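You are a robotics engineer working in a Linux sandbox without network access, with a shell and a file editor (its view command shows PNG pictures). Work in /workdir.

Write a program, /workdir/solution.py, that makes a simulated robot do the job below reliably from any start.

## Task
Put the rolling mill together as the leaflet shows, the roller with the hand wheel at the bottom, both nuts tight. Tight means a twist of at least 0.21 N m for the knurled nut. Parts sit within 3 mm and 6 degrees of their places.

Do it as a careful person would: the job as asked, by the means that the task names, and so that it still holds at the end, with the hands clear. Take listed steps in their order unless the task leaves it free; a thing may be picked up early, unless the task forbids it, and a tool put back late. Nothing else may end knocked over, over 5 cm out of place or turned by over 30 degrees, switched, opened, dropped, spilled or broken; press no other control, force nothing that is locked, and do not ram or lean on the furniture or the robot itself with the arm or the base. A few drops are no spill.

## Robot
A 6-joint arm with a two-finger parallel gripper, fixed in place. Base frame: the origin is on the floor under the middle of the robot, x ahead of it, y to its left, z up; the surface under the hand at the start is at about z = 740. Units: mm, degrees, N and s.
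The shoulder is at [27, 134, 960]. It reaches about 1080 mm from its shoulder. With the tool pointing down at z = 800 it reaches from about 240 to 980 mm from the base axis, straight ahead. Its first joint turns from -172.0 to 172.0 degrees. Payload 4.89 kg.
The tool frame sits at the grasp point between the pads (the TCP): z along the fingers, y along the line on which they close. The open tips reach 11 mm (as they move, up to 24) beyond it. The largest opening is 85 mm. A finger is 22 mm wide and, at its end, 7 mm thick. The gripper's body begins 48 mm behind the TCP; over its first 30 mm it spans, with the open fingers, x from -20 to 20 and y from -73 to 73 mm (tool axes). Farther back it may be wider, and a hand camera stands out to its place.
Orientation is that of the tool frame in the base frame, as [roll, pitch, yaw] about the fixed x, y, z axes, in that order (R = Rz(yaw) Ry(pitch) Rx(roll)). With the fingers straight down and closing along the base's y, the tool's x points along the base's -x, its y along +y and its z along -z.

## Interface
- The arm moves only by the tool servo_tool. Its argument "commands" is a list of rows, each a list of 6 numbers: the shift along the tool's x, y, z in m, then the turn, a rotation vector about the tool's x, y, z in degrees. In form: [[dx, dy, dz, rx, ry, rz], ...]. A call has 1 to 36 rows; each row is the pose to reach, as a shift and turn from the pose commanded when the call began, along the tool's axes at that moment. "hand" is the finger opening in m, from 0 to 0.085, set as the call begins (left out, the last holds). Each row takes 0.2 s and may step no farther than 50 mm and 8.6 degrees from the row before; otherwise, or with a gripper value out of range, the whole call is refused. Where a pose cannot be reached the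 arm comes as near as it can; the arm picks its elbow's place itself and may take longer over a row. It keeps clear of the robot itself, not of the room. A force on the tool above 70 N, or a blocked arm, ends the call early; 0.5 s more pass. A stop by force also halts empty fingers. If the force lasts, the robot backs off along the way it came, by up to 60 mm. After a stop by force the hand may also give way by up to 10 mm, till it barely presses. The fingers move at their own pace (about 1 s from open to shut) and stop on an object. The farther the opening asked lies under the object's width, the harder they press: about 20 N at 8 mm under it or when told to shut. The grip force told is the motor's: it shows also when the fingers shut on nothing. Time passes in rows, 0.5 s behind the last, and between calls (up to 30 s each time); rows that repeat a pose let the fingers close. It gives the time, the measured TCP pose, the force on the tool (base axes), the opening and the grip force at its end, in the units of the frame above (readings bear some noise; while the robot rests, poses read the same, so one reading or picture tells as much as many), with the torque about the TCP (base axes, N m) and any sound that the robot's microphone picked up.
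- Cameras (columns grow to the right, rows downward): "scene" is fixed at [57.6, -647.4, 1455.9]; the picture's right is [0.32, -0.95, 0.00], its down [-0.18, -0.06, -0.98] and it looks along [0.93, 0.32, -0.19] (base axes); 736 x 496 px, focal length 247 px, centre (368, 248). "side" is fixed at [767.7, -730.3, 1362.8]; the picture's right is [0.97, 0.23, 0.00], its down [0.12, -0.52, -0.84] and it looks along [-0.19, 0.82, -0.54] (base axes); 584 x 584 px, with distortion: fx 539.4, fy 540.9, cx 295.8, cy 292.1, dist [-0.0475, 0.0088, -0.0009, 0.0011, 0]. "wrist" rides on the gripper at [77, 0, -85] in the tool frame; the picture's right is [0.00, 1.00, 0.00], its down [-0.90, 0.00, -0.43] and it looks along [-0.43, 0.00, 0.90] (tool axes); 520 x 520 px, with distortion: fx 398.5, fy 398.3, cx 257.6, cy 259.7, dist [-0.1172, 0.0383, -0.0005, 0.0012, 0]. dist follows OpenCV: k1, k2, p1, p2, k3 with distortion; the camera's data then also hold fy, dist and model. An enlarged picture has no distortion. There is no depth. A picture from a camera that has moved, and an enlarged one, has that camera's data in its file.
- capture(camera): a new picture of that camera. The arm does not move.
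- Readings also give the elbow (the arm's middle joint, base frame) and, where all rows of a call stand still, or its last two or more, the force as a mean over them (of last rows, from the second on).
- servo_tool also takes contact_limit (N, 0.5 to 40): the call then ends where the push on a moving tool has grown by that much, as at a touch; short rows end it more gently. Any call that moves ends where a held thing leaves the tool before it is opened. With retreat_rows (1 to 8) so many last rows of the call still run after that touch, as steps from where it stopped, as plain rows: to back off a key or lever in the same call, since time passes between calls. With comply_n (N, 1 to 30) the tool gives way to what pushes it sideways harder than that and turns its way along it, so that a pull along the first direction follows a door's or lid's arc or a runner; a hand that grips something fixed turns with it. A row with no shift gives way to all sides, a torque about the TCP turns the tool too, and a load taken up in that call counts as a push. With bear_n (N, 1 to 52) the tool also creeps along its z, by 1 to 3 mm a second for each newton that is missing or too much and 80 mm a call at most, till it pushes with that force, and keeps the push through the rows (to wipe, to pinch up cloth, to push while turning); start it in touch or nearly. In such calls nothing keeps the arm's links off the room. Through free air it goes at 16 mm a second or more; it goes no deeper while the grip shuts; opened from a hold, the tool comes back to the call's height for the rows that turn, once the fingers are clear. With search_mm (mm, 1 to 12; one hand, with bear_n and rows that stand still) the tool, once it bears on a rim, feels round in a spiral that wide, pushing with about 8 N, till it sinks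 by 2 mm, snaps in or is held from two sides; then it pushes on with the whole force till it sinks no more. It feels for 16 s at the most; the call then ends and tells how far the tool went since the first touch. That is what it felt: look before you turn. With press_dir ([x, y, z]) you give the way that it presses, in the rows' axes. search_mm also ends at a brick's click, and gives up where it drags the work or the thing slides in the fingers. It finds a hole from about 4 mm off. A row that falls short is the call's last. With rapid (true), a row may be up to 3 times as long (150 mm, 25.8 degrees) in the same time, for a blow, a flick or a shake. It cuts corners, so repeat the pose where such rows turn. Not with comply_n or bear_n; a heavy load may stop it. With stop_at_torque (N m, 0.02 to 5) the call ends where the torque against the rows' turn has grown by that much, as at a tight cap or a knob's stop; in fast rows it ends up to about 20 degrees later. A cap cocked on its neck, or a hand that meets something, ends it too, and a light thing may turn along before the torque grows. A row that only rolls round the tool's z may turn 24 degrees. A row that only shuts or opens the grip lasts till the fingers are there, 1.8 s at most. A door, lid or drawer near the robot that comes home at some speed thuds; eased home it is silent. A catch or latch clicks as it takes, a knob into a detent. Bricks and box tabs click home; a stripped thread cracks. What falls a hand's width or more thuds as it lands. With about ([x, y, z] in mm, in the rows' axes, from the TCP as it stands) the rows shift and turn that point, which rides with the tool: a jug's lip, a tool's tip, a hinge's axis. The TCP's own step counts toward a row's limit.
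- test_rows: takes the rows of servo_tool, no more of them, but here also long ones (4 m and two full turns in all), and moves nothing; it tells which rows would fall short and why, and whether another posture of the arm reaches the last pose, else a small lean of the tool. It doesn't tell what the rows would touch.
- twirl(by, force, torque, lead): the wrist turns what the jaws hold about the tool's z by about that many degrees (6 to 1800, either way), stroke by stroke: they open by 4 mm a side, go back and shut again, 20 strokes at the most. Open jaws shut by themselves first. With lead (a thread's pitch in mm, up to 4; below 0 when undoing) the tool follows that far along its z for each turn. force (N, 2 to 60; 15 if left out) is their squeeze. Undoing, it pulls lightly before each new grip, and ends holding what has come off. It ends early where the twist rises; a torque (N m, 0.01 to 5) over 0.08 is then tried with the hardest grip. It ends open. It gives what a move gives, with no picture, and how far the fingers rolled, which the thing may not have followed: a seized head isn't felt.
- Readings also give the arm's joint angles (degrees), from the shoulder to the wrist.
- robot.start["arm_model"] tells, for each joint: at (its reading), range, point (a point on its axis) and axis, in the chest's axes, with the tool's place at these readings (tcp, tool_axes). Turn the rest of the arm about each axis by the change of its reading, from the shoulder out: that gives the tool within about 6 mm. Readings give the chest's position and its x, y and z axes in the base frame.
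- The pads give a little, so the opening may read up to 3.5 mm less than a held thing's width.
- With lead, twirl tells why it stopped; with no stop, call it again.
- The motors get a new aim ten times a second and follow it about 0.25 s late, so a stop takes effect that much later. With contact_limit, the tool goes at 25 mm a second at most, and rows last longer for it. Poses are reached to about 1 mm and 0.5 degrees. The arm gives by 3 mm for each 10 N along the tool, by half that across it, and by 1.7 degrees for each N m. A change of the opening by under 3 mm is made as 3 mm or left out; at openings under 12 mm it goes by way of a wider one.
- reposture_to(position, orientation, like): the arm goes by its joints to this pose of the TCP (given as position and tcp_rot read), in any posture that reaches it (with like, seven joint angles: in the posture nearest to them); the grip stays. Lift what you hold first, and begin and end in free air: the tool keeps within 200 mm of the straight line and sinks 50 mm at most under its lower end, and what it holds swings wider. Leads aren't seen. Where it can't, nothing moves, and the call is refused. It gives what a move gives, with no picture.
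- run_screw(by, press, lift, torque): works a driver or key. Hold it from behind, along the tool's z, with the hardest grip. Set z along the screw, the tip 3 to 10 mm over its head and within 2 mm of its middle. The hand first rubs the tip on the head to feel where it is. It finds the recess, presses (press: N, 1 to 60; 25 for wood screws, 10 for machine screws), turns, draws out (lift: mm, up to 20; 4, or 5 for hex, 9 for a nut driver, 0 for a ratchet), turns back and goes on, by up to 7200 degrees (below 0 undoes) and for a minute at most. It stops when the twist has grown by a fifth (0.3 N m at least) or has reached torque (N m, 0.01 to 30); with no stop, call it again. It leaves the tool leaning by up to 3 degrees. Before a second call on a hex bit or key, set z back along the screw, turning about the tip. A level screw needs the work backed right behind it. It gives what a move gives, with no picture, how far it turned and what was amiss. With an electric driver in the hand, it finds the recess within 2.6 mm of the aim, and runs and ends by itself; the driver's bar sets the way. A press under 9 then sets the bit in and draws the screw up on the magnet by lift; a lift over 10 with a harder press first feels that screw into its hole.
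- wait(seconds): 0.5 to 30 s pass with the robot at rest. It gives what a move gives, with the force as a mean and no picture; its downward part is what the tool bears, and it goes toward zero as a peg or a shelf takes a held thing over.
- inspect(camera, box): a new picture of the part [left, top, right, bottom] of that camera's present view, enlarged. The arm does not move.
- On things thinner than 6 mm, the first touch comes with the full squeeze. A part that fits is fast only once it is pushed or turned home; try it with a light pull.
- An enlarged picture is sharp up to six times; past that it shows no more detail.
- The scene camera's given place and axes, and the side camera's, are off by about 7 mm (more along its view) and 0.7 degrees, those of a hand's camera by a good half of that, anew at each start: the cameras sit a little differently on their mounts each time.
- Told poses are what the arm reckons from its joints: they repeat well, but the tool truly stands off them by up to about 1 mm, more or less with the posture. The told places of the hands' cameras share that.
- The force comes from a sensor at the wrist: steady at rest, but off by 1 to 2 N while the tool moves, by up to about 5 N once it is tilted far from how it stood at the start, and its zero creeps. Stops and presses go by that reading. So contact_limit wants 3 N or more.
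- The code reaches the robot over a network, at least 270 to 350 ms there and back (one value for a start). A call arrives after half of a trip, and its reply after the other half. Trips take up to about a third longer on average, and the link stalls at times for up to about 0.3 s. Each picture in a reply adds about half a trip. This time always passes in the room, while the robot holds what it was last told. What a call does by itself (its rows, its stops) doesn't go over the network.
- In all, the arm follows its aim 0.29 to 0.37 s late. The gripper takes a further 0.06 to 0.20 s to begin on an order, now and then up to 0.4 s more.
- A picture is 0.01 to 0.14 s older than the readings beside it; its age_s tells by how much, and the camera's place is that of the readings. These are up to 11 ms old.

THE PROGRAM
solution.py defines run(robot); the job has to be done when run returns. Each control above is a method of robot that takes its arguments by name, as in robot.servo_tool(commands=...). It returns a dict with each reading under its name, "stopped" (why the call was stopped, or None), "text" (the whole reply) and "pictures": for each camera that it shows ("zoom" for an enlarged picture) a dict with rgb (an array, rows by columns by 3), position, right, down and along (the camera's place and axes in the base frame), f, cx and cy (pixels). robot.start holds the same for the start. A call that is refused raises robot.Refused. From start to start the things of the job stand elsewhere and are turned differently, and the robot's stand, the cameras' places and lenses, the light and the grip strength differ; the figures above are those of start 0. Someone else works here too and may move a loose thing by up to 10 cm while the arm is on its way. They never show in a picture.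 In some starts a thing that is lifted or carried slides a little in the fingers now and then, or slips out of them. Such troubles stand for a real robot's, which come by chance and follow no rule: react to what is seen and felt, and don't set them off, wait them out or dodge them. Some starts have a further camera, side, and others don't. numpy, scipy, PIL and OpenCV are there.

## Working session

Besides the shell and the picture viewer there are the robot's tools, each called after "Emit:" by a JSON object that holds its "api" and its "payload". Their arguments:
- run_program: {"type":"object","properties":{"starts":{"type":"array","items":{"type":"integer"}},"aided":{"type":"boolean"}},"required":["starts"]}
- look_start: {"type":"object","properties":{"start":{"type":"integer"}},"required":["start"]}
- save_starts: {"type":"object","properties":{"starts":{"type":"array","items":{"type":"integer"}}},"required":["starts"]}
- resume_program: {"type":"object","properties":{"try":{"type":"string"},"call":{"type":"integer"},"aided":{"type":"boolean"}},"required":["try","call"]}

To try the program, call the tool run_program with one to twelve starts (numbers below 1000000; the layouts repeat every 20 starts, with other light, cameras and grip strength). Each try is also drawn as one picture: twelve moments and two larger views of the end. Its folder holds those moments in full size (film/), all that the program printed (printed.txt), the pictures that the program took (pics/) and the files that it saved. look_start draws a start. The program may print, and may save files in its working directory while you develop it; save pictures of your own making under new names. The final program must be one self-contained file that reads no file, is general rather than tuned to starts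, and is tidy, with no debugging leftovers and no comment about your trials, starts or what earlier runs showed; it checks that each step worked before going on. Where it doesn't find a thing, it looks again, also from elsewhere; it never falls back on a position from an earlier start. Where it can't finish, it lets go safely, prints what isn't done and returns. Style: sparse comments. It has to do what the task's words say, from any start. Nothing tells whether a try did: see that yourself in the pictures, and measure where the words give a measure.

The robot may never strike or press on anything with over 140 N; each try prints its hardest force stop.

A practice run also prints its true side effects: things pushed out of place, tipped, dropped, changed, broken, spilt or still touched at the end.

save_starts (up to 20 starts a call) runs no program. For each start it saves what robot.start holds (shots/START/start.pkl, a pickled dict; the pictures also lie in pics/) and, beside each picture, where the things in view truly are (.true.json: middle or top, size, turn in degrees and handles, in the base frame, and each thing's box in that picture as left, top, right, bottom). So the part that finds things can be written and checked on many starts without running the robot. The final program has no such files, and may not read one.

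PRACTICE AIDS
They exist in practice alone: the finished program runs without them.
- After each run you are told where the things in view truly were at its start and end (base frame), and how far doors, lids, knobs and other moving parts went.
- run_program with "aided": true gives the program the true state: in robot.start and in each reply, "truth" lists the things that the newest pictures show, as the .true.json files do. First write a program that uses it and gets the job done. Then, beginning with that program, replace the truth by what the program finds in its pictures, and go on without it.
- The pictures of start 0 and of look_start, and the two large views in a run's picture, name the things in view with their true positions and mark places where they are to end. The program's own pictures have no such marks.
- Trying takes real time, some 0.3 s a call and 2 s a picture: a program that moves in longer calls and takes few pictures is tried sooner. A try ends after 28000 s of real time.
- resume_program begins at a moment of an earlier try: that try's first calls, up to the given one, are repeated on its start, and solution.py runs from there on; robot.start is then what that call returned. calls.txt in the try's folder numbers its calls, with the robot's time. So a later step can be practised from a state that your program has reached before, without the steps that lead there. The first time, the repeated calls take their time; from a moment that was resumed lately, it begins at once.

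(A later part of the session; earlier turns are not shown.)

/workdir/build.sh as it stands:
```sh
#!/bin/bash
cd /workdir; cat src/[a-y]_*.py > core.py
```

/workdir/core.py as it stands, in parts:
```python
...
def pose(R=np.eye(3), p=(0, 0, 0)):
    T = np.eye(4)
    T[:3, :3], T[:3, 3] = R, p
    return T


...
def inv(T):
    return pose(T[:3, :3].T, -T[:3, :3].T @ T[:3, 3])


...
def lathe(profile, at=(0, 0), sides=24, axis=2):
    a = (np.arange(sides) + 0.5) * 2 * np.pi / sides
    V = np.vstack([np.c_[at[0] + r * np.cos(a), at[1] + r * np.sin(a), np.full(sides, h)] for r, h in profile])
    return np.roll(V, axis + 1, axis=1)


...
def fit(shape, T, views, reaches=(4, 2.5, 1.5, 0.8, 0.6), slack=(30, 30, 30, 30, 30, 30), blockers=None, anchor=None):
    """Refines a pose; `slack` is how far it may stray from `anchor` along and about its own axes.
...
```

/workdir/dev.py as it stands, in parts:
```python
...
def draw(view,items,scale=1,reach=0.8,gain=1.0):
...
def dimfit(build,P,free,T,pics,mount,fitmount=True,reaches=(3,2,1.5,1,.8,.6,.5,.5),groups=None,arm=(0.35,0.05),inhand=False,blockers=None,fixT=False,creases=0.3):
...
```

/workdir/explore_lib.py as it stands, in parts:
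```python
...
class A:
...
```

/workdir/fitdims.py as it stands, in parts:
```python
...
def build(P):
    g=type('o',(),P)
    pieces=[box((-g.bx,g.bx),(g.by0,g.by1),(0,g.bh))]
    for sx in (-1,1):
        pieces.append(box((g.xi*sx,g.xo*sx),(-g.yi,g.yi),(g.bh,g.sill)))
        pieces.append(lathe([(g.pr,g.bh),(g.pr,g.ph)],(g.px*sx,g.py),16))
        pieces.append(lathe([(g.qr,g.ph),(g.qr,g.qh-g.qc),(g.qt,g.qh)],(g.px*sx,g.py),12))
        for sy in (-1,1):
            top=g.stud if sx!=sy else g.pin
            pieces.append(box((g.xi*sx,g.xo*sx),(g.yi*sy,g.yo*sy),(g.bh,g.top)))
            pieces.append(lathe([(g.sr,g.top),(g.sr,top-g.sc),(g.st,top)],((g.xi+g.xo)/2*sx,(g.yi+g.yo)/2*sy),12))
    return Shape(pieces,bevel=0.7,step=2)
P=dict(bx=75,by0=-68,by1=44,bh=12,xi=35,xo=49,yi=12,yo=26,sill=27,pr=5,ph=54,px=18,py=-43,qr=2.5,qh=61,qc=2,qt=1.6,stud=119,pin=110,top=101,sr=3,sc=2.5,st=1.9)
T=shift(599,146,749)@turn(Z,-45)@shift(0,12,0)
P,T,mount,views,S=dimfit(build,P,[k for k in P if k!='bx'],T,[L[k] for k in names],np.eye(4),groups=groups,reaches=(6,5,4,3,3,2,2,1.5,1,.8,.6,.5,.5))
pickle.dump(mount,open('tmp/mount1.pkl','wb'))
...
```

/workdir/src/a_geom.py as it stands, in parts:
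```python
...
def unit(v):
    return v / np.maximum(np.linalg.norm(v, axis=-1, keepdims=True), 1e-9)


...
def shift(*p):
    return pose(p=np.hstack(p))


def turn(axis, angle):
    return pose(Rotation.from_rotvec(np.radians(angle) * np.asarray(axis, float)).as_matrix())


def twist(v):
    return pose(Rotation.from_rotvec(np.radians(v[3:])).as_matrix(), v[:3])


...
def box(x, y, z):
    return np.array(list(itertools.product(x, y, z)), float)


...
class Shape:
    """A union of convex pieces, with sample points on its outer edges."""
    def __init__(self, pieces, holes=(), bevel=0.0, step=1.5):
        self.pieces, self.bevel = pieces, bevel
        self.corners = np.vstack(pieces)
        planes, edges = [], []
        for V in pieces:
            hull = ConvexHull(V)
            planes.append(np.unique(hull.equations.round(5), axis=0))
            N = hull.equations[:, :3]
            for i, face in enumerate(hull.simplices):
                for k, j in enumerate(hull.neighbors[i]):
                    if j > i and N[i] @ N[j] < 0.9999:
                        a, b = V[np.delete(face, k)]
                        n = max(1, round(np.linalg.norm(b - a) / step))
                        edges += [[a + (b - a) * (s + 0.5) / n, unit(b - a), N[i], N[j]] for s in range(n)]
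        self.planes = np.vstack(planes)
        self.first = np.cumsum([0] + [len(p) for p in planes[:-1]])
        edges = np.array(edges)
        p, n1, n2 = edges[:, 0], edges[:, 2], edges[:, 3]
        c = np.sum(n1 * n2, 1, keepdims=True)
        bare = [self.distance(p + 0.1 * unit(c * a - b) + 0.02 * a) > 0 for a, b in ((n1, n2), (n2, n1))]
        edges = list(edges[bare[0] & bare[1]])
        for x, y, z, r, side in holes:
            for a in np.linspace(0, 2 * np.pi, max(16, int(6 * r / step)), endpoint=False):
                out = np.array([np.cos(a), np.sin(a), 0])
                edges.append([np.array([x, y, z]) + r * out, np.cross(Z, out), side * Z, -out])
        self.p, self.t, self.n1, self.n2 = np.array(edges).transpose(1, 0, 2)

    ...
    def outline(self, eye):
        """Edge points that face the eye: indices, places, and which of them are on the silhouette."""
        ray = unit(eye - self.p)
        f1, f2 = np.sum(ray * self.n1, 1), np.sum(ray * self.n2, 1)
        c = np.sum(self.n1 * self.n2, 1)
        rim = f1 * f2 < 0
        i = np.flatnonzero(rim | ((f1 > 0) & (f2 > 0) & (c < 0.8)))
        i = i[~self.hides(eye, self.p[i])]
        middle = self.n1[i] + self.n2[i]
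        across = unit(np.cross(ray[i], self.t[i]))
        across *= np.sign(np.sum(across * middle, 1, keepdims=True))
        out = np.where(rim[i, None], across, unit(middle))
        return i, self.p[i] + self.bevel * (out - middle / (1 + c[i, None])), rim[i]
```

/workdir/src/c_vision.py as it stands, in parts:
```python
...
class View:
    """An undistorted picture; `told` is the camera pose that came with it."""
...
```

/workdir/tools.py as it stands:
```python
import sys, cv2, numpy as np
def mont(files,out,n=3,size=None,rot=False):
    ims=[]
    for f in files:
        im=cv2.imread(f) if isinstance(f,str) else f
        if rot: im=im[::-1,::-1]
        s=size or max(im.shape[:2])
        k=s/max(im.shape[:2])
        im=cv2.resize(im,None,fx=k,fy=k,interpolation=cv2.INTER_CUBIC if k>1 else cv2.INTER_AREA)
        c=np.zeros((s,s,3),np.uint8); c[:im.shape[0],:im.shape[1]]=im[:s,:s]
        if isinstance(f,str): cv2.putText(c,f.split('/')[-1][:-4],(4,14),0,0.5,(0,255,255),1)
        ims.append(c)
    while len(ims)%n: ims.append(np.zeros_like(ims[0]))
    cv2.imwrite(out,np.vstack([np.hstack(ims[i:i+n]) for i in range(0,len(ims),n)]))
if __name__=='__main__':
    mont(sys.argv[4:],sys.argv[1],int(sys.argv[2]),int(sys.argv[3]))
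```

View /workdir/tmp/m.png

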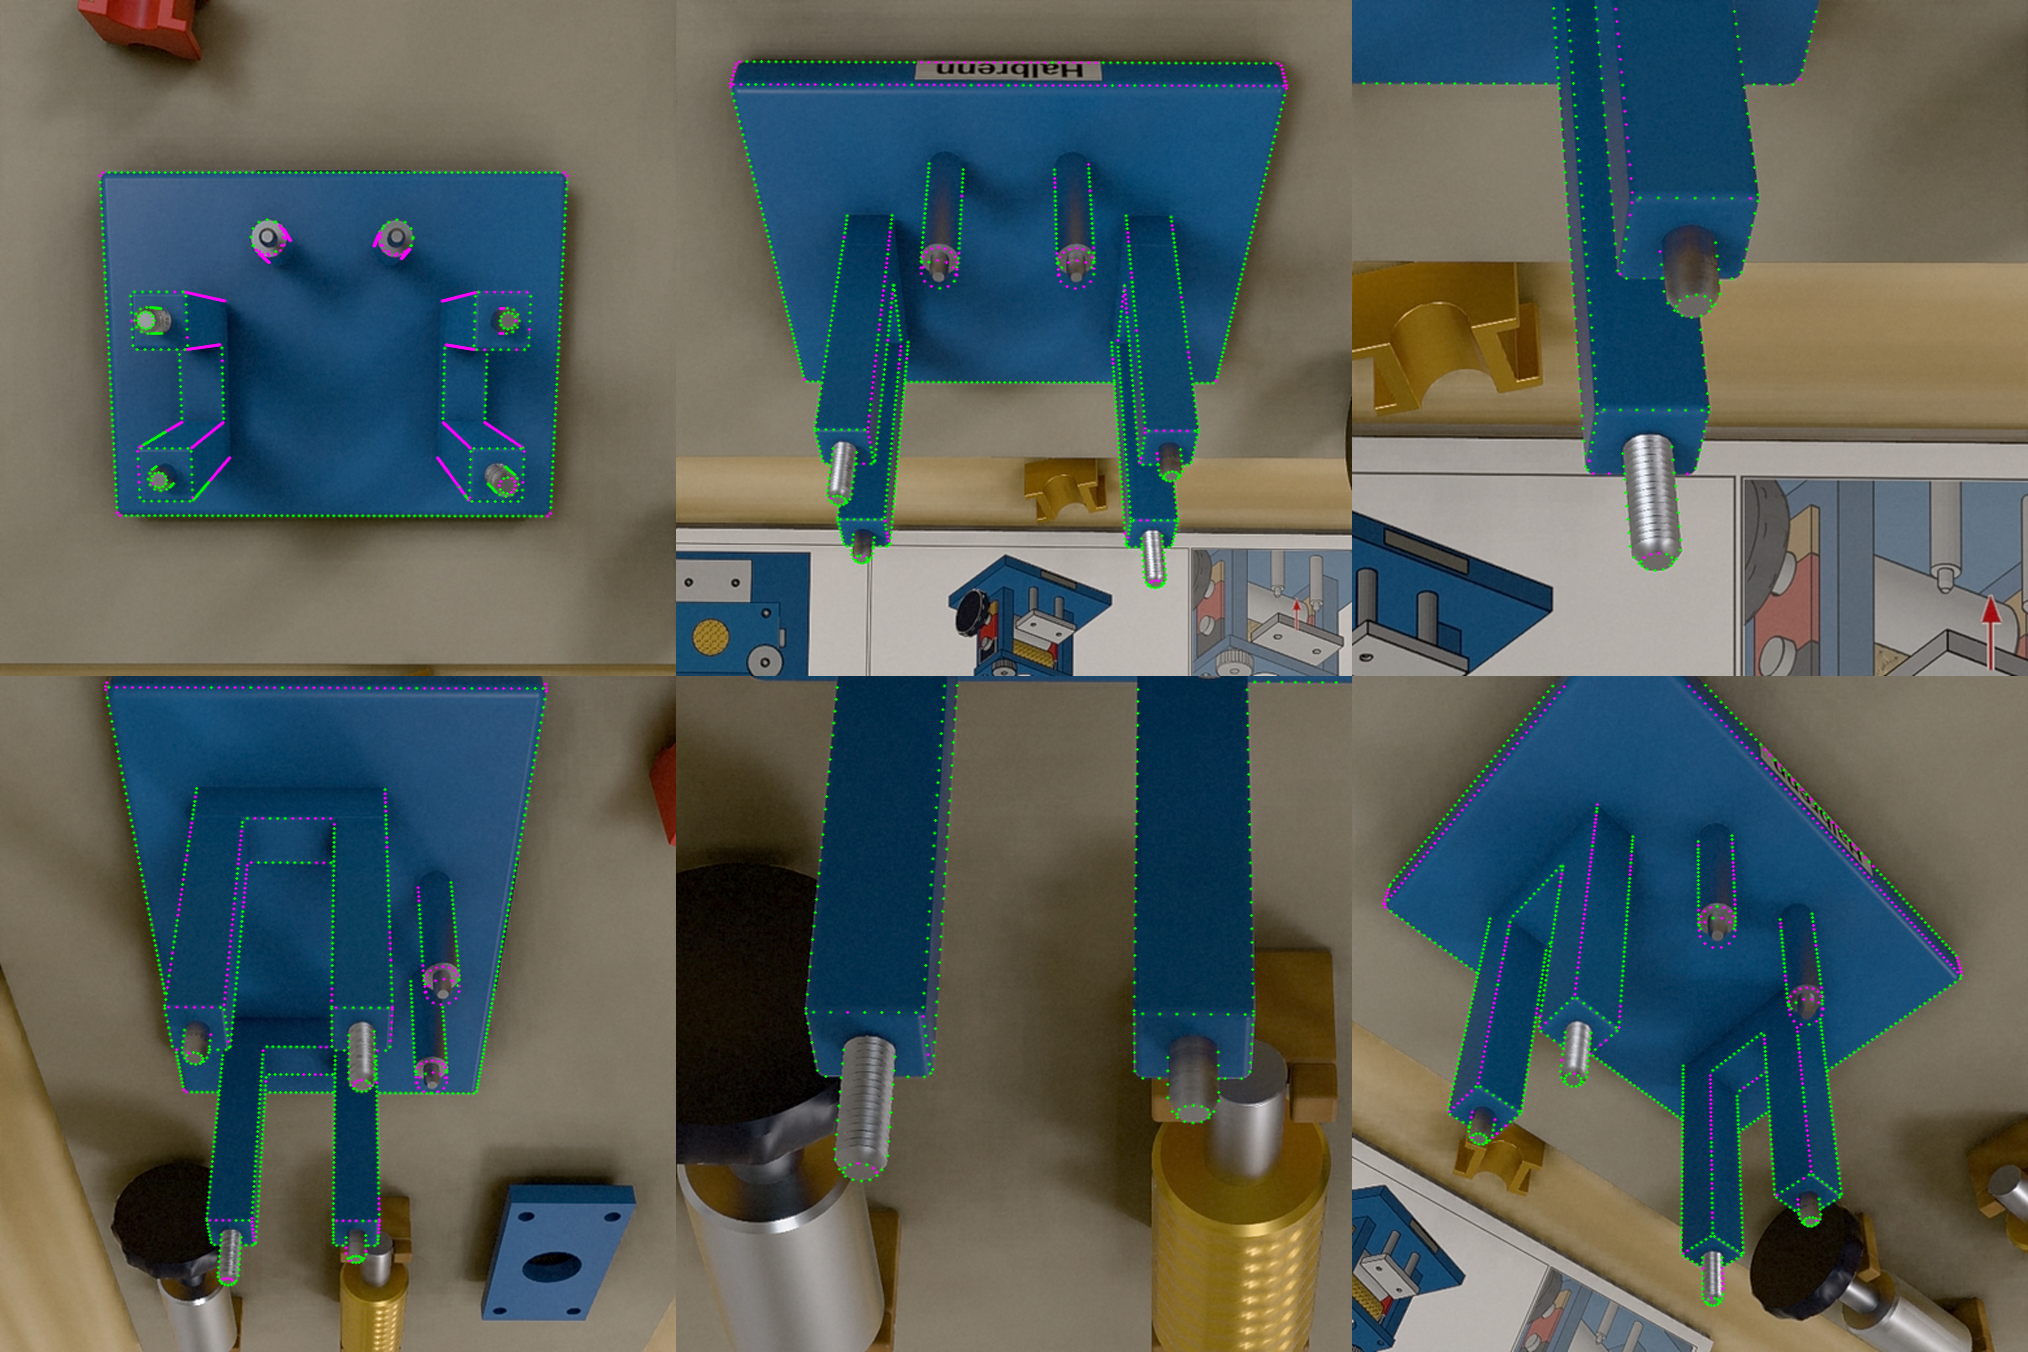

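```bash
cd /workdir; python3 - <<'EOF'
s=open('src/a_geom.py').read()
s=s.replace("""        self.pieces, self.bevel = pieces, bevel
        self.corners = np.vstack(pieces)
        planes, edges = [], []
        for V in pieces:
""","""        self.pieces, self.corners = pieces, np.vstack(pieces)
        planes, edges = [], []
        for V, radius in zip(pieces, np.broadcast_to(bevel, len(pieces))):
""")
s=s.replace("edges += [[a + (b - a) * (s + 0.5) / n, unit(b - a), N[i], N[j]] for s in range(n)]","edges += [[a + (b - a) * (s + 0.5) / n, unit(b - a), N[i], N[j], [radius] * 3]\n                                  for s in range(n)]")
s=s.replace("np.cross(Z, out), side * Z, -out])","np.cross(Z, out), side * Z, -out, [0] * 3])")
s=s.replace("self.p, self.t, self.n1, self.n2 = np","self.p, self.t, self.n1, self.n2, self.bevel = np")
s=s.replace("self.bevel * (out","self.bevel[i] * (out")
open('src/a_geom.py','w').write(s)
s=open('fitdims.py').read()
s=s.replace("return Shape(pieces,bevel=0.7,step=2)","return Shape(pieces,bevel=[BB]+[PB if len(p)==8 else 0 for p in pieces[1:]],step=2)")
s=s.replace("P=dict(bx=75,by0=-68,by1=44,bh=12,xi=35,xo=49,yi=12,yo=26,sill=27,pr=5,ph=54,px=18,py=-43,qr=2.5,qh=61,qc=2,qt=1.6,stud=119,pin=110,top=101,sr=3,sc=2.5,st=1.9)","import sys; BB,PB=map(float,sys.argv[1:3])\nP=dict(bx=75,by0=-66,by1=46,bh=14,xi=35,xo=49,yi=12,yo=26,sill=29,pr=5,ph=54.5,px=18,py=-42,qr=2.5,qh=61,qc=2,qt=1.6,stud=119,pin=110.5,top=101,sr=3,sc=2,st=2)")
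s=s.replace("T=shift(599,146,749)@turn(Z,-45)@shift(0,12,0)","T=shift(605.94,154.47,749.8)@turn(Z,-45)")
s=s.replace("np.eye(4),groups=groups,reaches=(6,5,4,3,3,2,2,1.5,1,.8,.6,.5,.5)","twist(np.array([3.45,-2.35,3.22,-.2,-.02,-.12])),groups=groups,reaches=(1.5,1.5,1,1,.8,.6,.5,.5)")
open('fitdims.py','w').write(s)
EOF
./build.sh; export OMP_NUM_THREADS=1 OPENBLAS_NUM_THREADS=1; for a in "1.5 0.7" "2.5 1.0" "2 1"; do python3 fitdims.py $a | head -4; done
cat > fitdims2.py <<'EOF'
from dev import *
L=pickle.load(open('runs/004_start1/log.pkl','rb')); mount=pickle.load(open('tmp/mount1.pkl','rb'))
def blk(P):
    g=type('o',(),P)
    ys=np.r_[-g.core,-7.3*np.cos(np.linspace(0,np.pi,15)),g.core]
    pieces=[]
    def lev(y,seat,r): return g.h/2-(0 if seat is None else seat+np.sqrt(max(r*r-y*y,0)))
    t=-np.cos(np.linspace(0.,np.pi,15))
    ys=np.r_[-g.core,g.r*t,g.core]
    for a,b in zip(ys,ys[1:]):
        seats=(P.get('ts'),P.get('bs')) if abs(a+b)<2*g.r else (None,None)
        pieces.append(np.array([[x,y,s*max(0,0)+s*min(g.h/2,lev(y,seat,g.r))] for x in (-g.w,g.w) for y in (a,b) for s,seat in zip((1,-1),seats)]))
    for sx,sy in itertools.product((-1,1),repeat=2): pieces.append(box((g.ch*sx,g.w*sx),(g.core*sy,g.fl*sy),(-g.h/2,g.h/2)))
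    return Shape(pieces,bevel=0.5,step=1.0)
base=dict(core=11.5,r=7.4,w=10.5,ch=7.5,fl=16)
ims=[]
for nm,P,T in [('sad',dict(base,h=18,ts=0.),shift(797,-110,758)@turn(Z,50)),('spr',dict(base,h=33,ts=0.,bs=0.),shift(565,32,765)@turn(Z,-146)),('prs',dict(base,h=20,bs=0.),shift(606,-36,759)@turn(Z,46)),
   ('sprL',dict(base,h=33,ts=0.,bs=0.),shift(864,81,750.5)@turn(Z,-84)@turn(Y,90))]:
    pics=[L[nm+'_'+k] for k in('top','a','b')]
    if nm=='sprL':
        vs=[View(p,mount) for p in pics]; S=blk(P)
        T=max([fit(S,shift(864,81,750.5)@turn(Z,a)@turn(Y,90),vs) for a in (-84,-174)],key=lambda r:r[1])[0]
    print(nm); P,T,_,views,S=dimfit(blk,P,list(P),T,pics,mount,fitmount=False,reaches=(2,1.5,1,.8,.6,.5,.4,.4))
    ims+=[draw(v,[(S,T)],1,gain=1.4) for v in views]
mont(ims,'tmp/m.png',4)
EOF
python3 fitdims2.py
```

```text
{'by0': '-65.88±0.06', 'by1': '46.10±0.06', 'bh': '12.35±0.20', 'xi': '35.20±0.03', 'xo': '49.01±0.04', 'yi': '12.11±0.02', 'yo': '25.93±0.03', 'sill': '27.23±0.21', 'pr': '4.98±0.03', 'ph': '53.80±0.21', 'px': '18.06±0.04', 'py': '-42.08±0.04', 'qr': '2.51±0.07', 'qh': '60.47±0.20', 'qc': '1.91±0.45', 'qt': '1.54±0.09', 'stud': '116.56±0.19', 'pin': '108.43±0.19', 'top': '99.19±0.17', 'sr': '3.04±0.02', 'sc': '1.64±0.17', 'st': '1.99±0.06'}
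mount [ 3.43 -2.4   3.39 -0.21 -0.02 -0.12] [0.33 0.48 0.48 0.04 0.07 0.06]
T [605.95 154.47 751.98   0.08  -0.02 -44.95]
E [0.15 0.12 0.14 0.02 0.01 0.02]
{'by0': '-65.87±0.05', 'by1': '46.14±0.06', 'bh': '13.52±0.19', 'xi': '35.12±0.03', 'xo': '49.04±0.04', 'yi': '12.08±0.02', 'yo': '25.93±0.03', 'sill': '27.96±0.20', 'pr': '4.98±0.03', 'ph': '54.36±0.21', 'px': '18.04±0.04', 'py': '-42.03±0.04', 'qr': '2.51±0.07', 'qh': '61.03±0.19', 'qc': '1.94±0.43', 'qt': '1.54±0.09', 'stud': '117.06±0.18', 'pin': '108.94±0.18', 'top': '99.82±0.17', 'sr': '3.04±0.02', 'sc': '1.64±0.17', 'st': '1.99±0.06'}
mount [ 3.33 -2.5   3.59 -0.23  0.   -0.13] [0.33 0.48 0.47 0.04 0.07 0.06]
T [605.94 154.45 751.48   0.08  -0.02 -44.94]
E [0.17 0.11 0.16 0.02 0.01 0.02]
{'by0': '-65.88±0.06', 'by1': '46.12±0.06', 'bh': '12.94±0.20', 'xi': '35.14±0.03', 'xo': '49.06±0.04', 'yi': '12.09±0.02', 'yo': '25.94±0.03', 'sill': '27.64±0.21', 'pr': '4.97±0.03', 'ph': '54.08±0.21', 'px': '18.05±0.04', 'py': '-42.06±0.04', 'qr': '2.51±0.07', 'qh': '60.75±0.20', 'qc': '1.93±0.43', 'qt': '1.54±0.09', 'stud': '116.81±0.19', 'pin': '108.68±0.19', 'top': '99.55±0.17', 'sr': '3.04±0.02', 'sc': '1.63±0.17', 'st': '1.99±0.06'}
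mount [ 3.34 -2.46  3.47 -0.22 -0.   -0.13] [0.33 0.48 0.48 0.04 0.07 0.06]
T [605.94 154.46 751.74   0.08  -0.02 -44.94]
E [0.17 0.12 0.17 0.02 0.01 0.02]
sad
{'core': '11.64±0.05', 'r': '7.45±0.06', 'w': '10.41±0.03', 'ch': '7.44±0.05', 'fl': '16.01±0.05', 'h': '18.04±0.09', 'ts': '-0.05±0.14'}
mount [ 3.34 -2.46  3.47 -0.22 -0.   -0.13] [0. 0. 0. 0. 0. 0.]
T [ 796.93 -108.82  758.52   -0.16   -0.24   50.  ]
E [0.1  0.1  0.12 0.01 0.01 0.  ]
spr
{'core': '11.69±0.05', 'r': '7.44±0.06', 'w': '10.44±0.03', 'ch': '7.40±0.06', 'fl': '16.04±0.04', 'h': '33.26±0.12', 'ts': '-0.12±0.15', 'bs': '0.05±0.15'}
mount [ 3.34 -2.46  3.47 -0.22 -0.   -0.13] [0. 0. 0. 0. 0. 0.]
T [ 564.89   32.51  765.62    0.25    0.03 -145.76]
E [0.09 0.16 0.18 0.01 0.01 0.  ]
prs
{'core': '11.61±0.05', 'r': '7.61±0.19', 'w': '10.40±0.03', 'ch': '7.42±0.06', 'fl': '16.00±0.05', 'h': '20.14±0.11', 'bs': '-0.27±0.27'}
mount [ 3.34 -2.46  3.47 -0.22 -0.   -0.13] [0. 0. 0. 0. 0. 0.]
T [605.83 -35.36 759.59   0.11  -0.12  46.3 ]
E [0.21 0.09 0.12 0.01 0.02 0.01]
sprL
{'core': '11.69±0.09', 'r': '7.43±0.05', 'w': '10.45±0.06', 'ch': '7.40±0.09', 'fl': '16.02±0.05', 'h': '33.10±0.12', 'ts': '-0.05±0.09', 'bs': '-0.05±0.10'}
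mount [ 3.34 -2.46  3.47 -0.22 -0.   -0.13] [0. 0. 0. 0. 0. 0.]
T [ 863.93   81.69  750.94  124.27    6.96 -124.  ]
E [0.16 0.1  0.09 0.01 0.   0.01]
```

View /workdir/tmp/m.png

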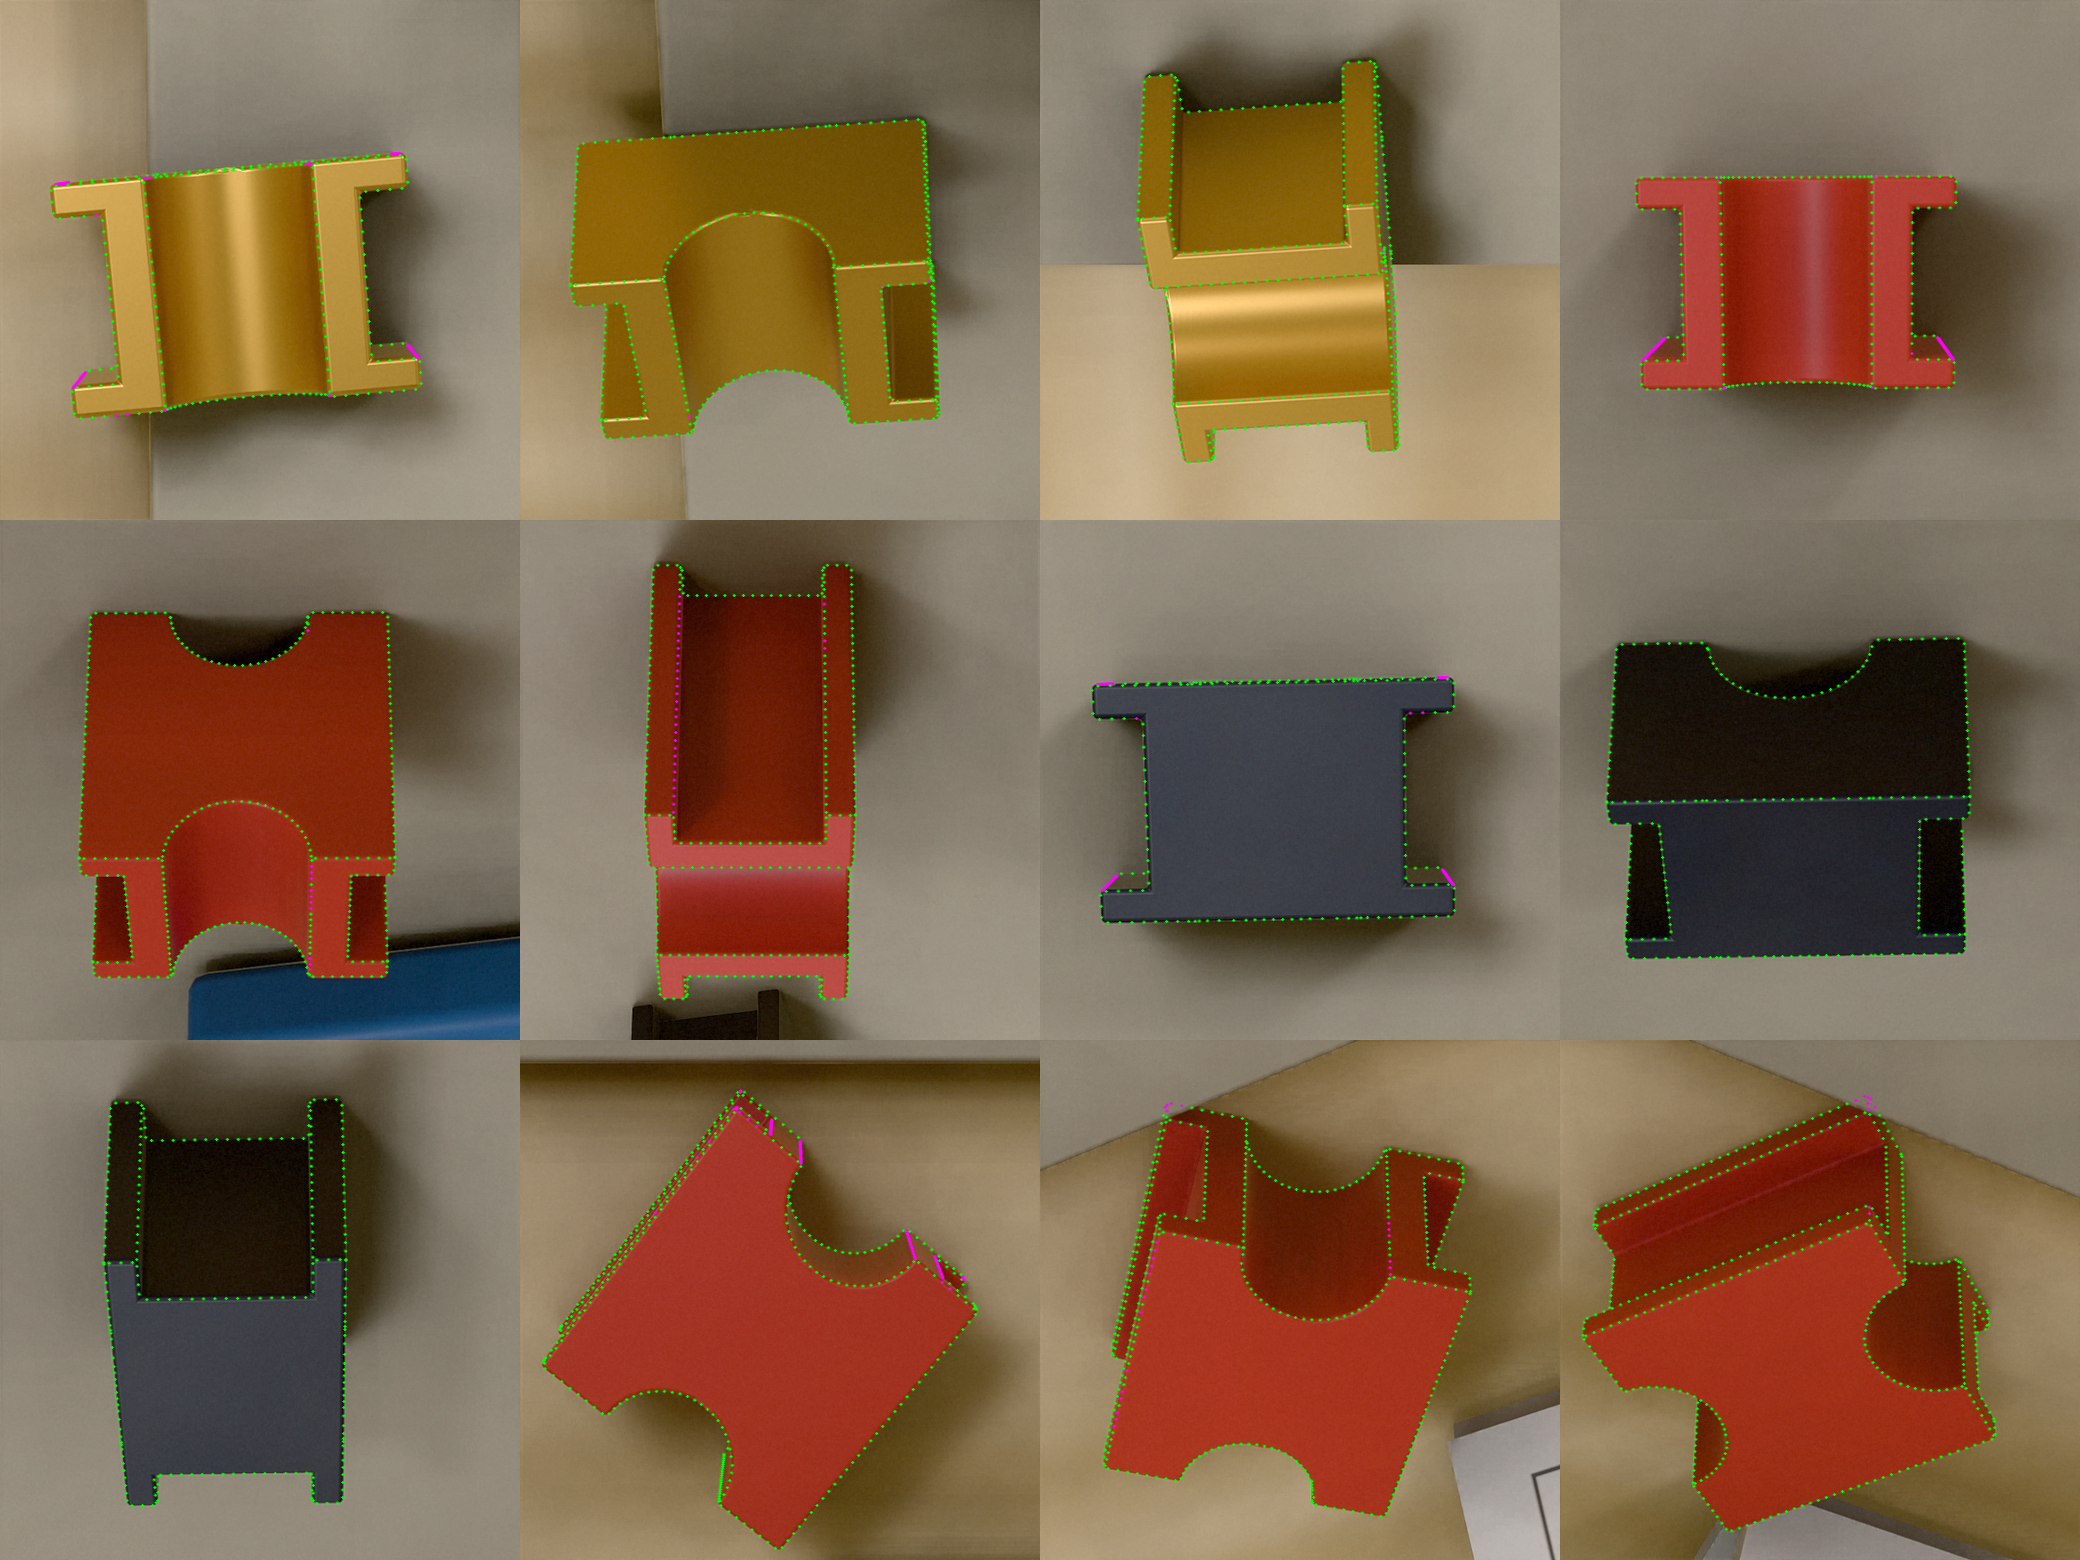

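```bash
cd /workdir; export OMP_NUM_THREADS=1 OPENBLAS_NUM_THREADS=1; cat > fitdims3.py <<'EOF'
from dev import *
L=pickle.load(open('runs/004_start1/log.pkl','rb')); mount=pickle.load(open('tmp/mount1.pkl','rb'))
def G(P): return type('o',(),P)
def nut(P):
    g=G(P); return Shape([lathe([(g.rt,g.z0),(g.r,g.z0+g.c),(g.r,7.5-g.c),(g.rt,7.5)],sides=32),lathe([(8.5,-7.5),(8.5,g.z0)])],holes=[(0,0,7.5,g.hr,1)],step=1.2)
def feed(P):
    g=G(P); return Shape([box((-g.a,g.a),(-g.b,g.b),(-g.h,g.h))],holes=[(s*g.hx,g.hy,g.h,g.hr,1) for s in(-1,1)],bevel=0.3)
def yoke(P):
    g=G(P); return Shape([box((-g.a,g.a),(-g.b,g.b),(-g.h,g.h))],holes=[(s*g.hx,t*g.hy,g.h,g.hr,1) for s in(-1,1) for t in (-1,1)]+[(0,0,g.h,g.R,1)],bevel=0.2)
def roll(P):
    g=G(P); p=[lathe([(g.r-g.c,-g.b),(g.r,-g.b+g.c),(g.r,g.b-g.c),(g.r-g.c,g.b)],sides=32,axis=0),lathe([(g.j,-g.e0),(g.j,g.e1)],axis=0)]
    if 'w0' in P: p.append(lathe([(g.wr-g.wc,g.w0),(g.wr,g.w0+g.wc),(g.wr,g.w1-g.wc),(g.wr-g.wc,g.w1)],sides=32,axis=0))
    return Shape(p)
ims=[]
for nm,B,P,T,fix in [('nut',nut,dict(r=13.8,rt=13,c=1,z0=-4,hr=3.2),shift(692,-30.5,757),()),
  ('feed',feed,dict(a=30,b=18,h=4,hx=18,hy=0,hr=3.2),shift(723,-97.5,763.5)@turn(Z,-45),()),
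  ('yoke',yoke,dict(a=52,b=27,h=5,hx=42,hy=19,hr=3.6,R=14),shift(390,206.5,764.5)@turn(Z,-45),()),
  ('pat',roll,dict(r=15.7,c=1,b=30,j=7,e0=57,e1=57),shift(436,281.5,780.5)@turn(Z,-45),()),
  ('plain',roll,dict(r=15.7,c=1,b=30,j=7,e0=57,e1=66,w0=66,w1=80,wr=27.5,wc=2),shift(505,333.5,780.5)@turn(Z,-45)@shift(-11.5,0,0),('e1',))]:
    pics=[L[nm+'_'+k] for k in('top','a','b')]
    print(nm); P,T,_,views,S=dimfit(B,P,[k for k in P if k not in fix],T,pics,mount,fitmount=False,reaches=(2.5,2,1.5,1,.8,.6,.5,.4,.4),creases=1)
    ims+=[draw(v,[(S,T)],1,gain=1.4) for v in views]
mont(ims[0::3]+ims[1::3]+ims[2::3],'tmp/m.png',5,420)
EOF
python3 fitdims3.py | grep -v -e ^mount -e ^E
```

```text
nut
{'r': '13.29±0.05', 'rt': '13.28±0.04', 'c': '-0.01±0.12', 'z0': '-3.80±0.25', 'hr': '3.28±0.06'}
T [691.46 -30.23 757.18   0.22   0.02   1.34]
feed
{'a': '29.99±0.07', 'b': '17.90±0.04', 'h': '3.91±0.04', 'hx': '18.07±0.08', 'hy': '-0.09±0.07', 'hr': '3.01±0.05'}
T [722.7  -96.73 763.41   0.27  -0.13 -44.94]
yoke
{'a': '52.17±0.13', 'b': '27.11±0.07', 'h': '4.98±0.04', 'hx': '42.16±0.11', 'hy': '19.07±0.07', 'hr': '3.53±0.03', 'R': '13.92±0.05'}
T [390.23 207.38 764.22   0.12  -0.05 -44.94]
pat
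{'r': '15.94±0.05', 'c': '1.47±0.06', 'b': '30.11±0.08', 'j': '7.06±0.03', 'e0': '56.87±0.17', 'e1': '56.94±0.16'}
T [436.21 281.49 780.25 -15.28   6.28 -44.62]
plain
{'r': '16.12±0.04', 'c': '1.54±0.06', 'b': '30.12±0.08', 'j': '7.12±0.03', 'e0': '56.82±0.18', 'w0': '68.17±0.16', 'w1': '80.19±0.18', 'wr': '26.02±0.08', 'wc': '-0.00±0.05'}
T [496.15 341.58 780.63  -6.14   2.5  -44.91]
```

View /workdir/tmp/m.png

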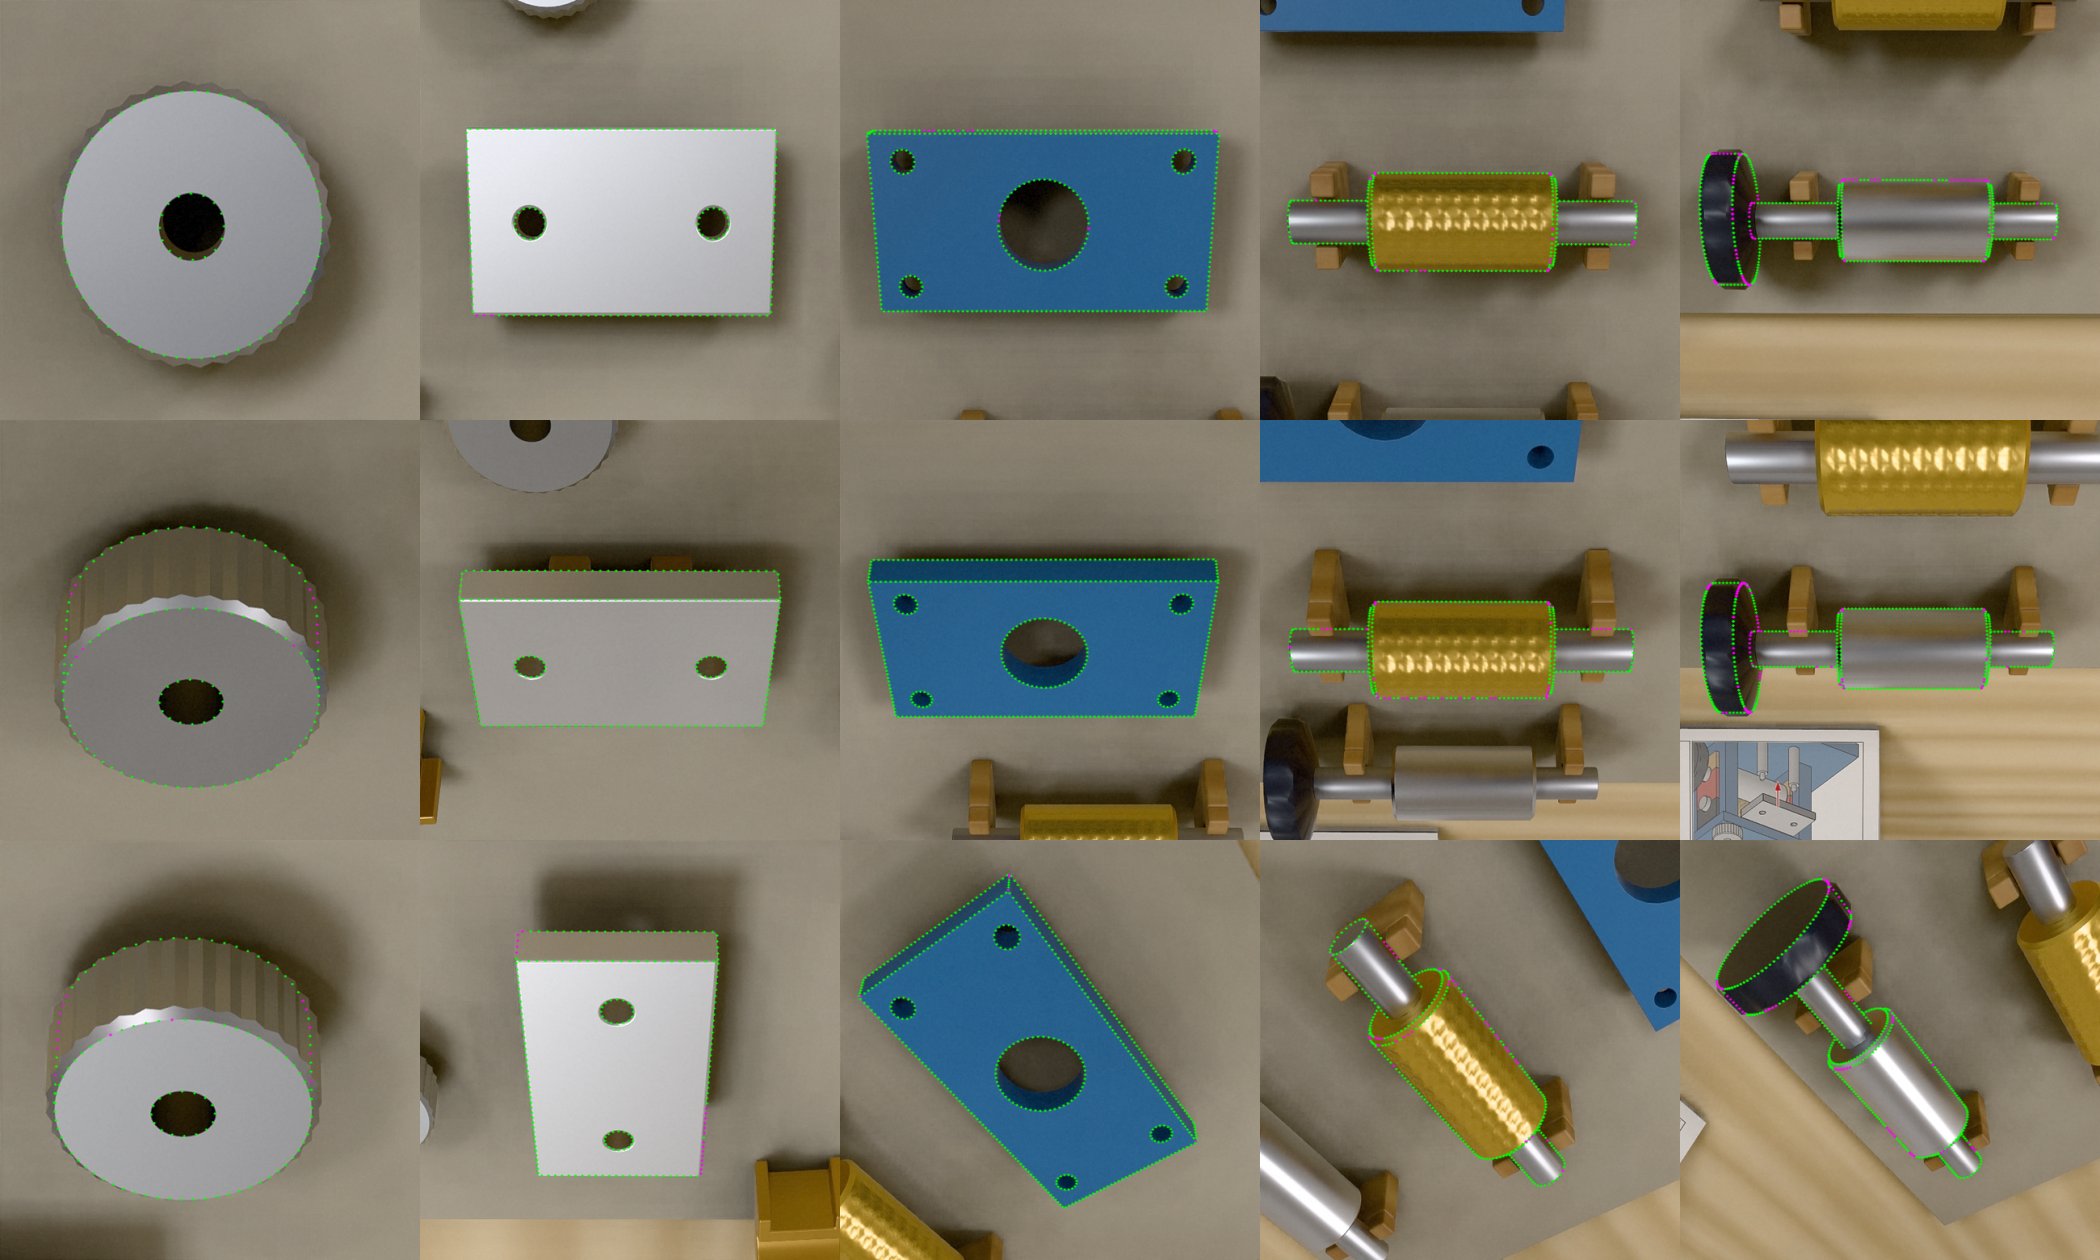

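```bash
cd /workdir; export OMP_NUM_THREADS=1 OPENBLAS_NUM_THREADS=1; cat > fitdims4.py <<'EOF'
from dev import *
L=pickle.load(open('runs/005_start1/log.pkl','rb')); mount=pickle.load(open('tmp/mount1.pkl','rb'))
CAM=pose(Rotation.from_euler('xyz',[-25.5,0,90],degrees=True).as_matrix(),(77,0,-84.6))
def G(P): return type('o',(),P)
def pads(P):
    g=G(P); out=[]
    for s in(-1,1):
        prof=[(g.hw,g.tip-g.L),(g.hw,g.tip-g.c2),(g.hw-.3*g.c1,g.tip-.3*g.c2),(g.hw-g.c1,g.tip)]
        out.append(np.array([[g.x0+sx*x,g.y0+s*y,z] for x,z in prof for sx in(-1,1) for y in (g.w/2,g.w/2+g.th)]))
        out.append(np.array([[g.x0+sx*g.bw,g.y0+s*(g.w/2+y),g.tip-z] for sx in (-1,1) for y,z in [(g.th,g.bz),(g.bt-2,g.bz),(g.bt,g.bz+5),(g.bt,g.L),(g.th,g.L)]]))
    return Shape(out,step=1)
ims=[]
for k in ['w_x85','w_x50','w_x21','w_nut0','w_nut1']:
    pic=L[k]; w=pic['opening']; v=View(pic); T=v.told@inv(CAM)
    tip=11+np.sqrt(57.15**2-(w/2-5.2)**2)-43.3
    P=dict(w=w,tip=tip,hw=11,th=7.5,L=37.5,c1=4,c2=5,x0=0,y0=0,bw=7.5,bt=14,bz=6.5)
    print(k,w,tip)
    P,T,_,views,S=dimfit(pads,P,['w','tip','hw','th','c1','c2','x0','y0','bw','bt','bz'],T,[pic],mount,fitmount=False,fixT=True,arm=(1e-4,1e-4),reaches=(1.5,1.5,1,1,.8,.6,.5,.5),creases=0.1)
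    ims.append(draw(views[0],[(S,T)],2.5,gain=2.2)[650:,:])
cv2.imwrite('tmp/m.png',np.vstack(ims[0:3:2]))
EOF
python3 fitdims4.py | grep -v -e ^mount -e ^E -e ^T
python3 - <<'EOF'
import pickle,numpy as np
np.set_printoptions(precision=2,suppress=True,linewidth=170)
from scipy.spatial.transform import Rotation as R
for s in (0,5,7):
    m=pickle.load(open(f'/workdir/shots/{s}/start.pkl','rb'))['arm_model']
    P=np.array(m['point']);A=np.array(m['axis']);q=np.array(m['at']); tcp=np.array(m['tcp']); ax=np.array(m['tool_axes'])
    # undo joints to the zero posture
    pts=np.vstack([P,tcp]); axs=np.vstack([A,ax.T,ax])
    for j in range(6,-1,-1):
        r=R.from_rotvec(-np.radians(q[j])*A[j]).as_matrix()
        pts[j+1:]=(pts[j+1:]-P[j])@r.T+P[j]; axs[j+1:]=axs[j+1:]@r.T
    print(pts.tolist() if 0 else pts.round(1).tolist()); print(axs.round(3).tolist())
EOF
```

```text
w_x85 85.2 10.912989945154223
{'w': '85.73±0.55', 'tip': '10.73±0.40', 'hw': '10.96±0.12', 'th': '6.67±0.17', 'c1': '4.70±1.04', 'c2': '4.54±1.10', 'x0': '-0.07±0.54', 'y0': '-0.06±0.04', 'bw': '7.25±0.29', 'bt': '13.28±0.26', 'bz': '6.90±0.49'}
w_x50 50.4 21.236179355646968
{'w': '50.64±0.53', 'tip': '20.91±0.74', 'hw': '11.05±0.19', 'th': '6.60±0.17', 'c1': '4.70±1.30', 'c2': '5.13±1.42', 'x0': '-0.12±0.87', 'y0': '-0.07±0.05', 'bw': '7.41±0.31', 'bt': '13.26±0.24', 'bz': '7.22±0.58'}
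w_x21 21.3 24.589542096944328
{'w': '21.49±0.37', 'tip': '24.06±1.24', 'hw': '10.98±0.31', 'th': '6.64±0.17', 'c1': '4.18±1.78', 'c2': '5.23±2.08', 'x0': '-0.18±1.40', 'y0': '-0.08±0.07', 'bw': '7.35±0.38', 'bt': '13.41±0.28', 'bz': '6.97±0.77'}
w_nut0 44.7 22.21605268175604
{'w': '45.10±0.52', 'tip': '21.49±0.81', 'hw': '10.96±0.21', 'th': '6.61±0.17', 'c1': '4.27±1.46', 'c2': '5.17±1.66', 'x0': '0.22±0.95', 'y0': '-0.04±0.05', 'bw': '7.15±0.30', 'bt': '13.39±0.24', 'bz': '6.87±0.60'}
w_nut1 27.9 24.176189673171123
{'w': '27.38±0.53', 'tip': '24.49±1.35', 'hw': '11.34±0.34', 'th': '6.57±0.18', 'c1': '4.62±1.80', 'c2': '5.60±1.99', 'x0': '-0.79±1.54', 'y0': '-0.09±0.07', 'bw': '6.40±0.40', 'bt': '13.83±0.32', 'bz': '5.67±0.84'}
[[60.0, 0.0, 0.0], [60.0, 138.0, 0.0], [60.0, 138.0, 0.0], [60.0, 7.0, 425.0], [59.9, 7.1, 817.0], [59.9, 134.0, 817.0], [159.9, 234.1, 817.1], [159.9, 376.1, 817.1]]
[[0.0, 0.0, 1.0], [0.0, 1.0, 0.0], [0.0, 0.0, 0.0], [0.0, 1.0, 0.0], [-0.0, -1.0, 0.0], [-1.0, 0.0, 0.0], [0.0, 1.0, 0.0], [-1.0, -0.003, 0.0], [0.0, -0.0, 1.0], [-0.003, 1.0, 0.0], [-1.0, 0.0, 0.0], [0.0, -0.0, 1.0], [0.0, 1.0, 0.0]]
[[60.0, 0.0, 0.0], [60.0, 138.0, 0.0], [60.0, 138.0, 0.0], [60.0, 7.0, 425.0], [60.0, 7.0, 817.0], [59.9, 134.0, 817.0], [160.0, 234.0, 817.0], [160.0, 376.1, 817.1]]
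[[0.0, 0.0, 1.0], [-0.0, 1.0, 0.0], [0.0, 0.0, 0.0], [-0.0, 1.0, -0.0], [0.0, -1.0, 0.0], [-1.0, -0.0, 0.0], [-0.0, 1.0, 0.0], [-1.0, 0.002, 0.0], [0.0, -0.0, 1.0], [0.002, 1.0, 0.0], [-1.0, -0.0, 0.0], [0.0, -0.0, 1.0], [-0.0, 1.0, 0.0]]
[[60.0, 0.0, 0.0], [60.0, 138.0, 0.0], [60.0, 138.0, 0.0], [60.0, 7.0, 425.0], [59.9, 7.0, 817.0], [59.9, 134.0, 817.0], [159.9, 234.0, 817.0], [159.9, 376.1, 816.9]]
[[0.0, 0.0, 1.0], [-0.0, 1.0, 0.0], [0.0, 0.0, 0.0], [-0.0, 1.0, -0.0], [0.0, -1.0, 0.0], [-1.0, -0.0, 0.0], [-0.0, 1.0, 0.0], [-1.0, -0.0, 0.0], [0.0, -0.0, 1.0], [-0.0, 1.0, 0.0], [-1.0, -0.0, 0.0], [0.0, -0.0, 1.0], [-0.0, 1.0, 0.0]]
```

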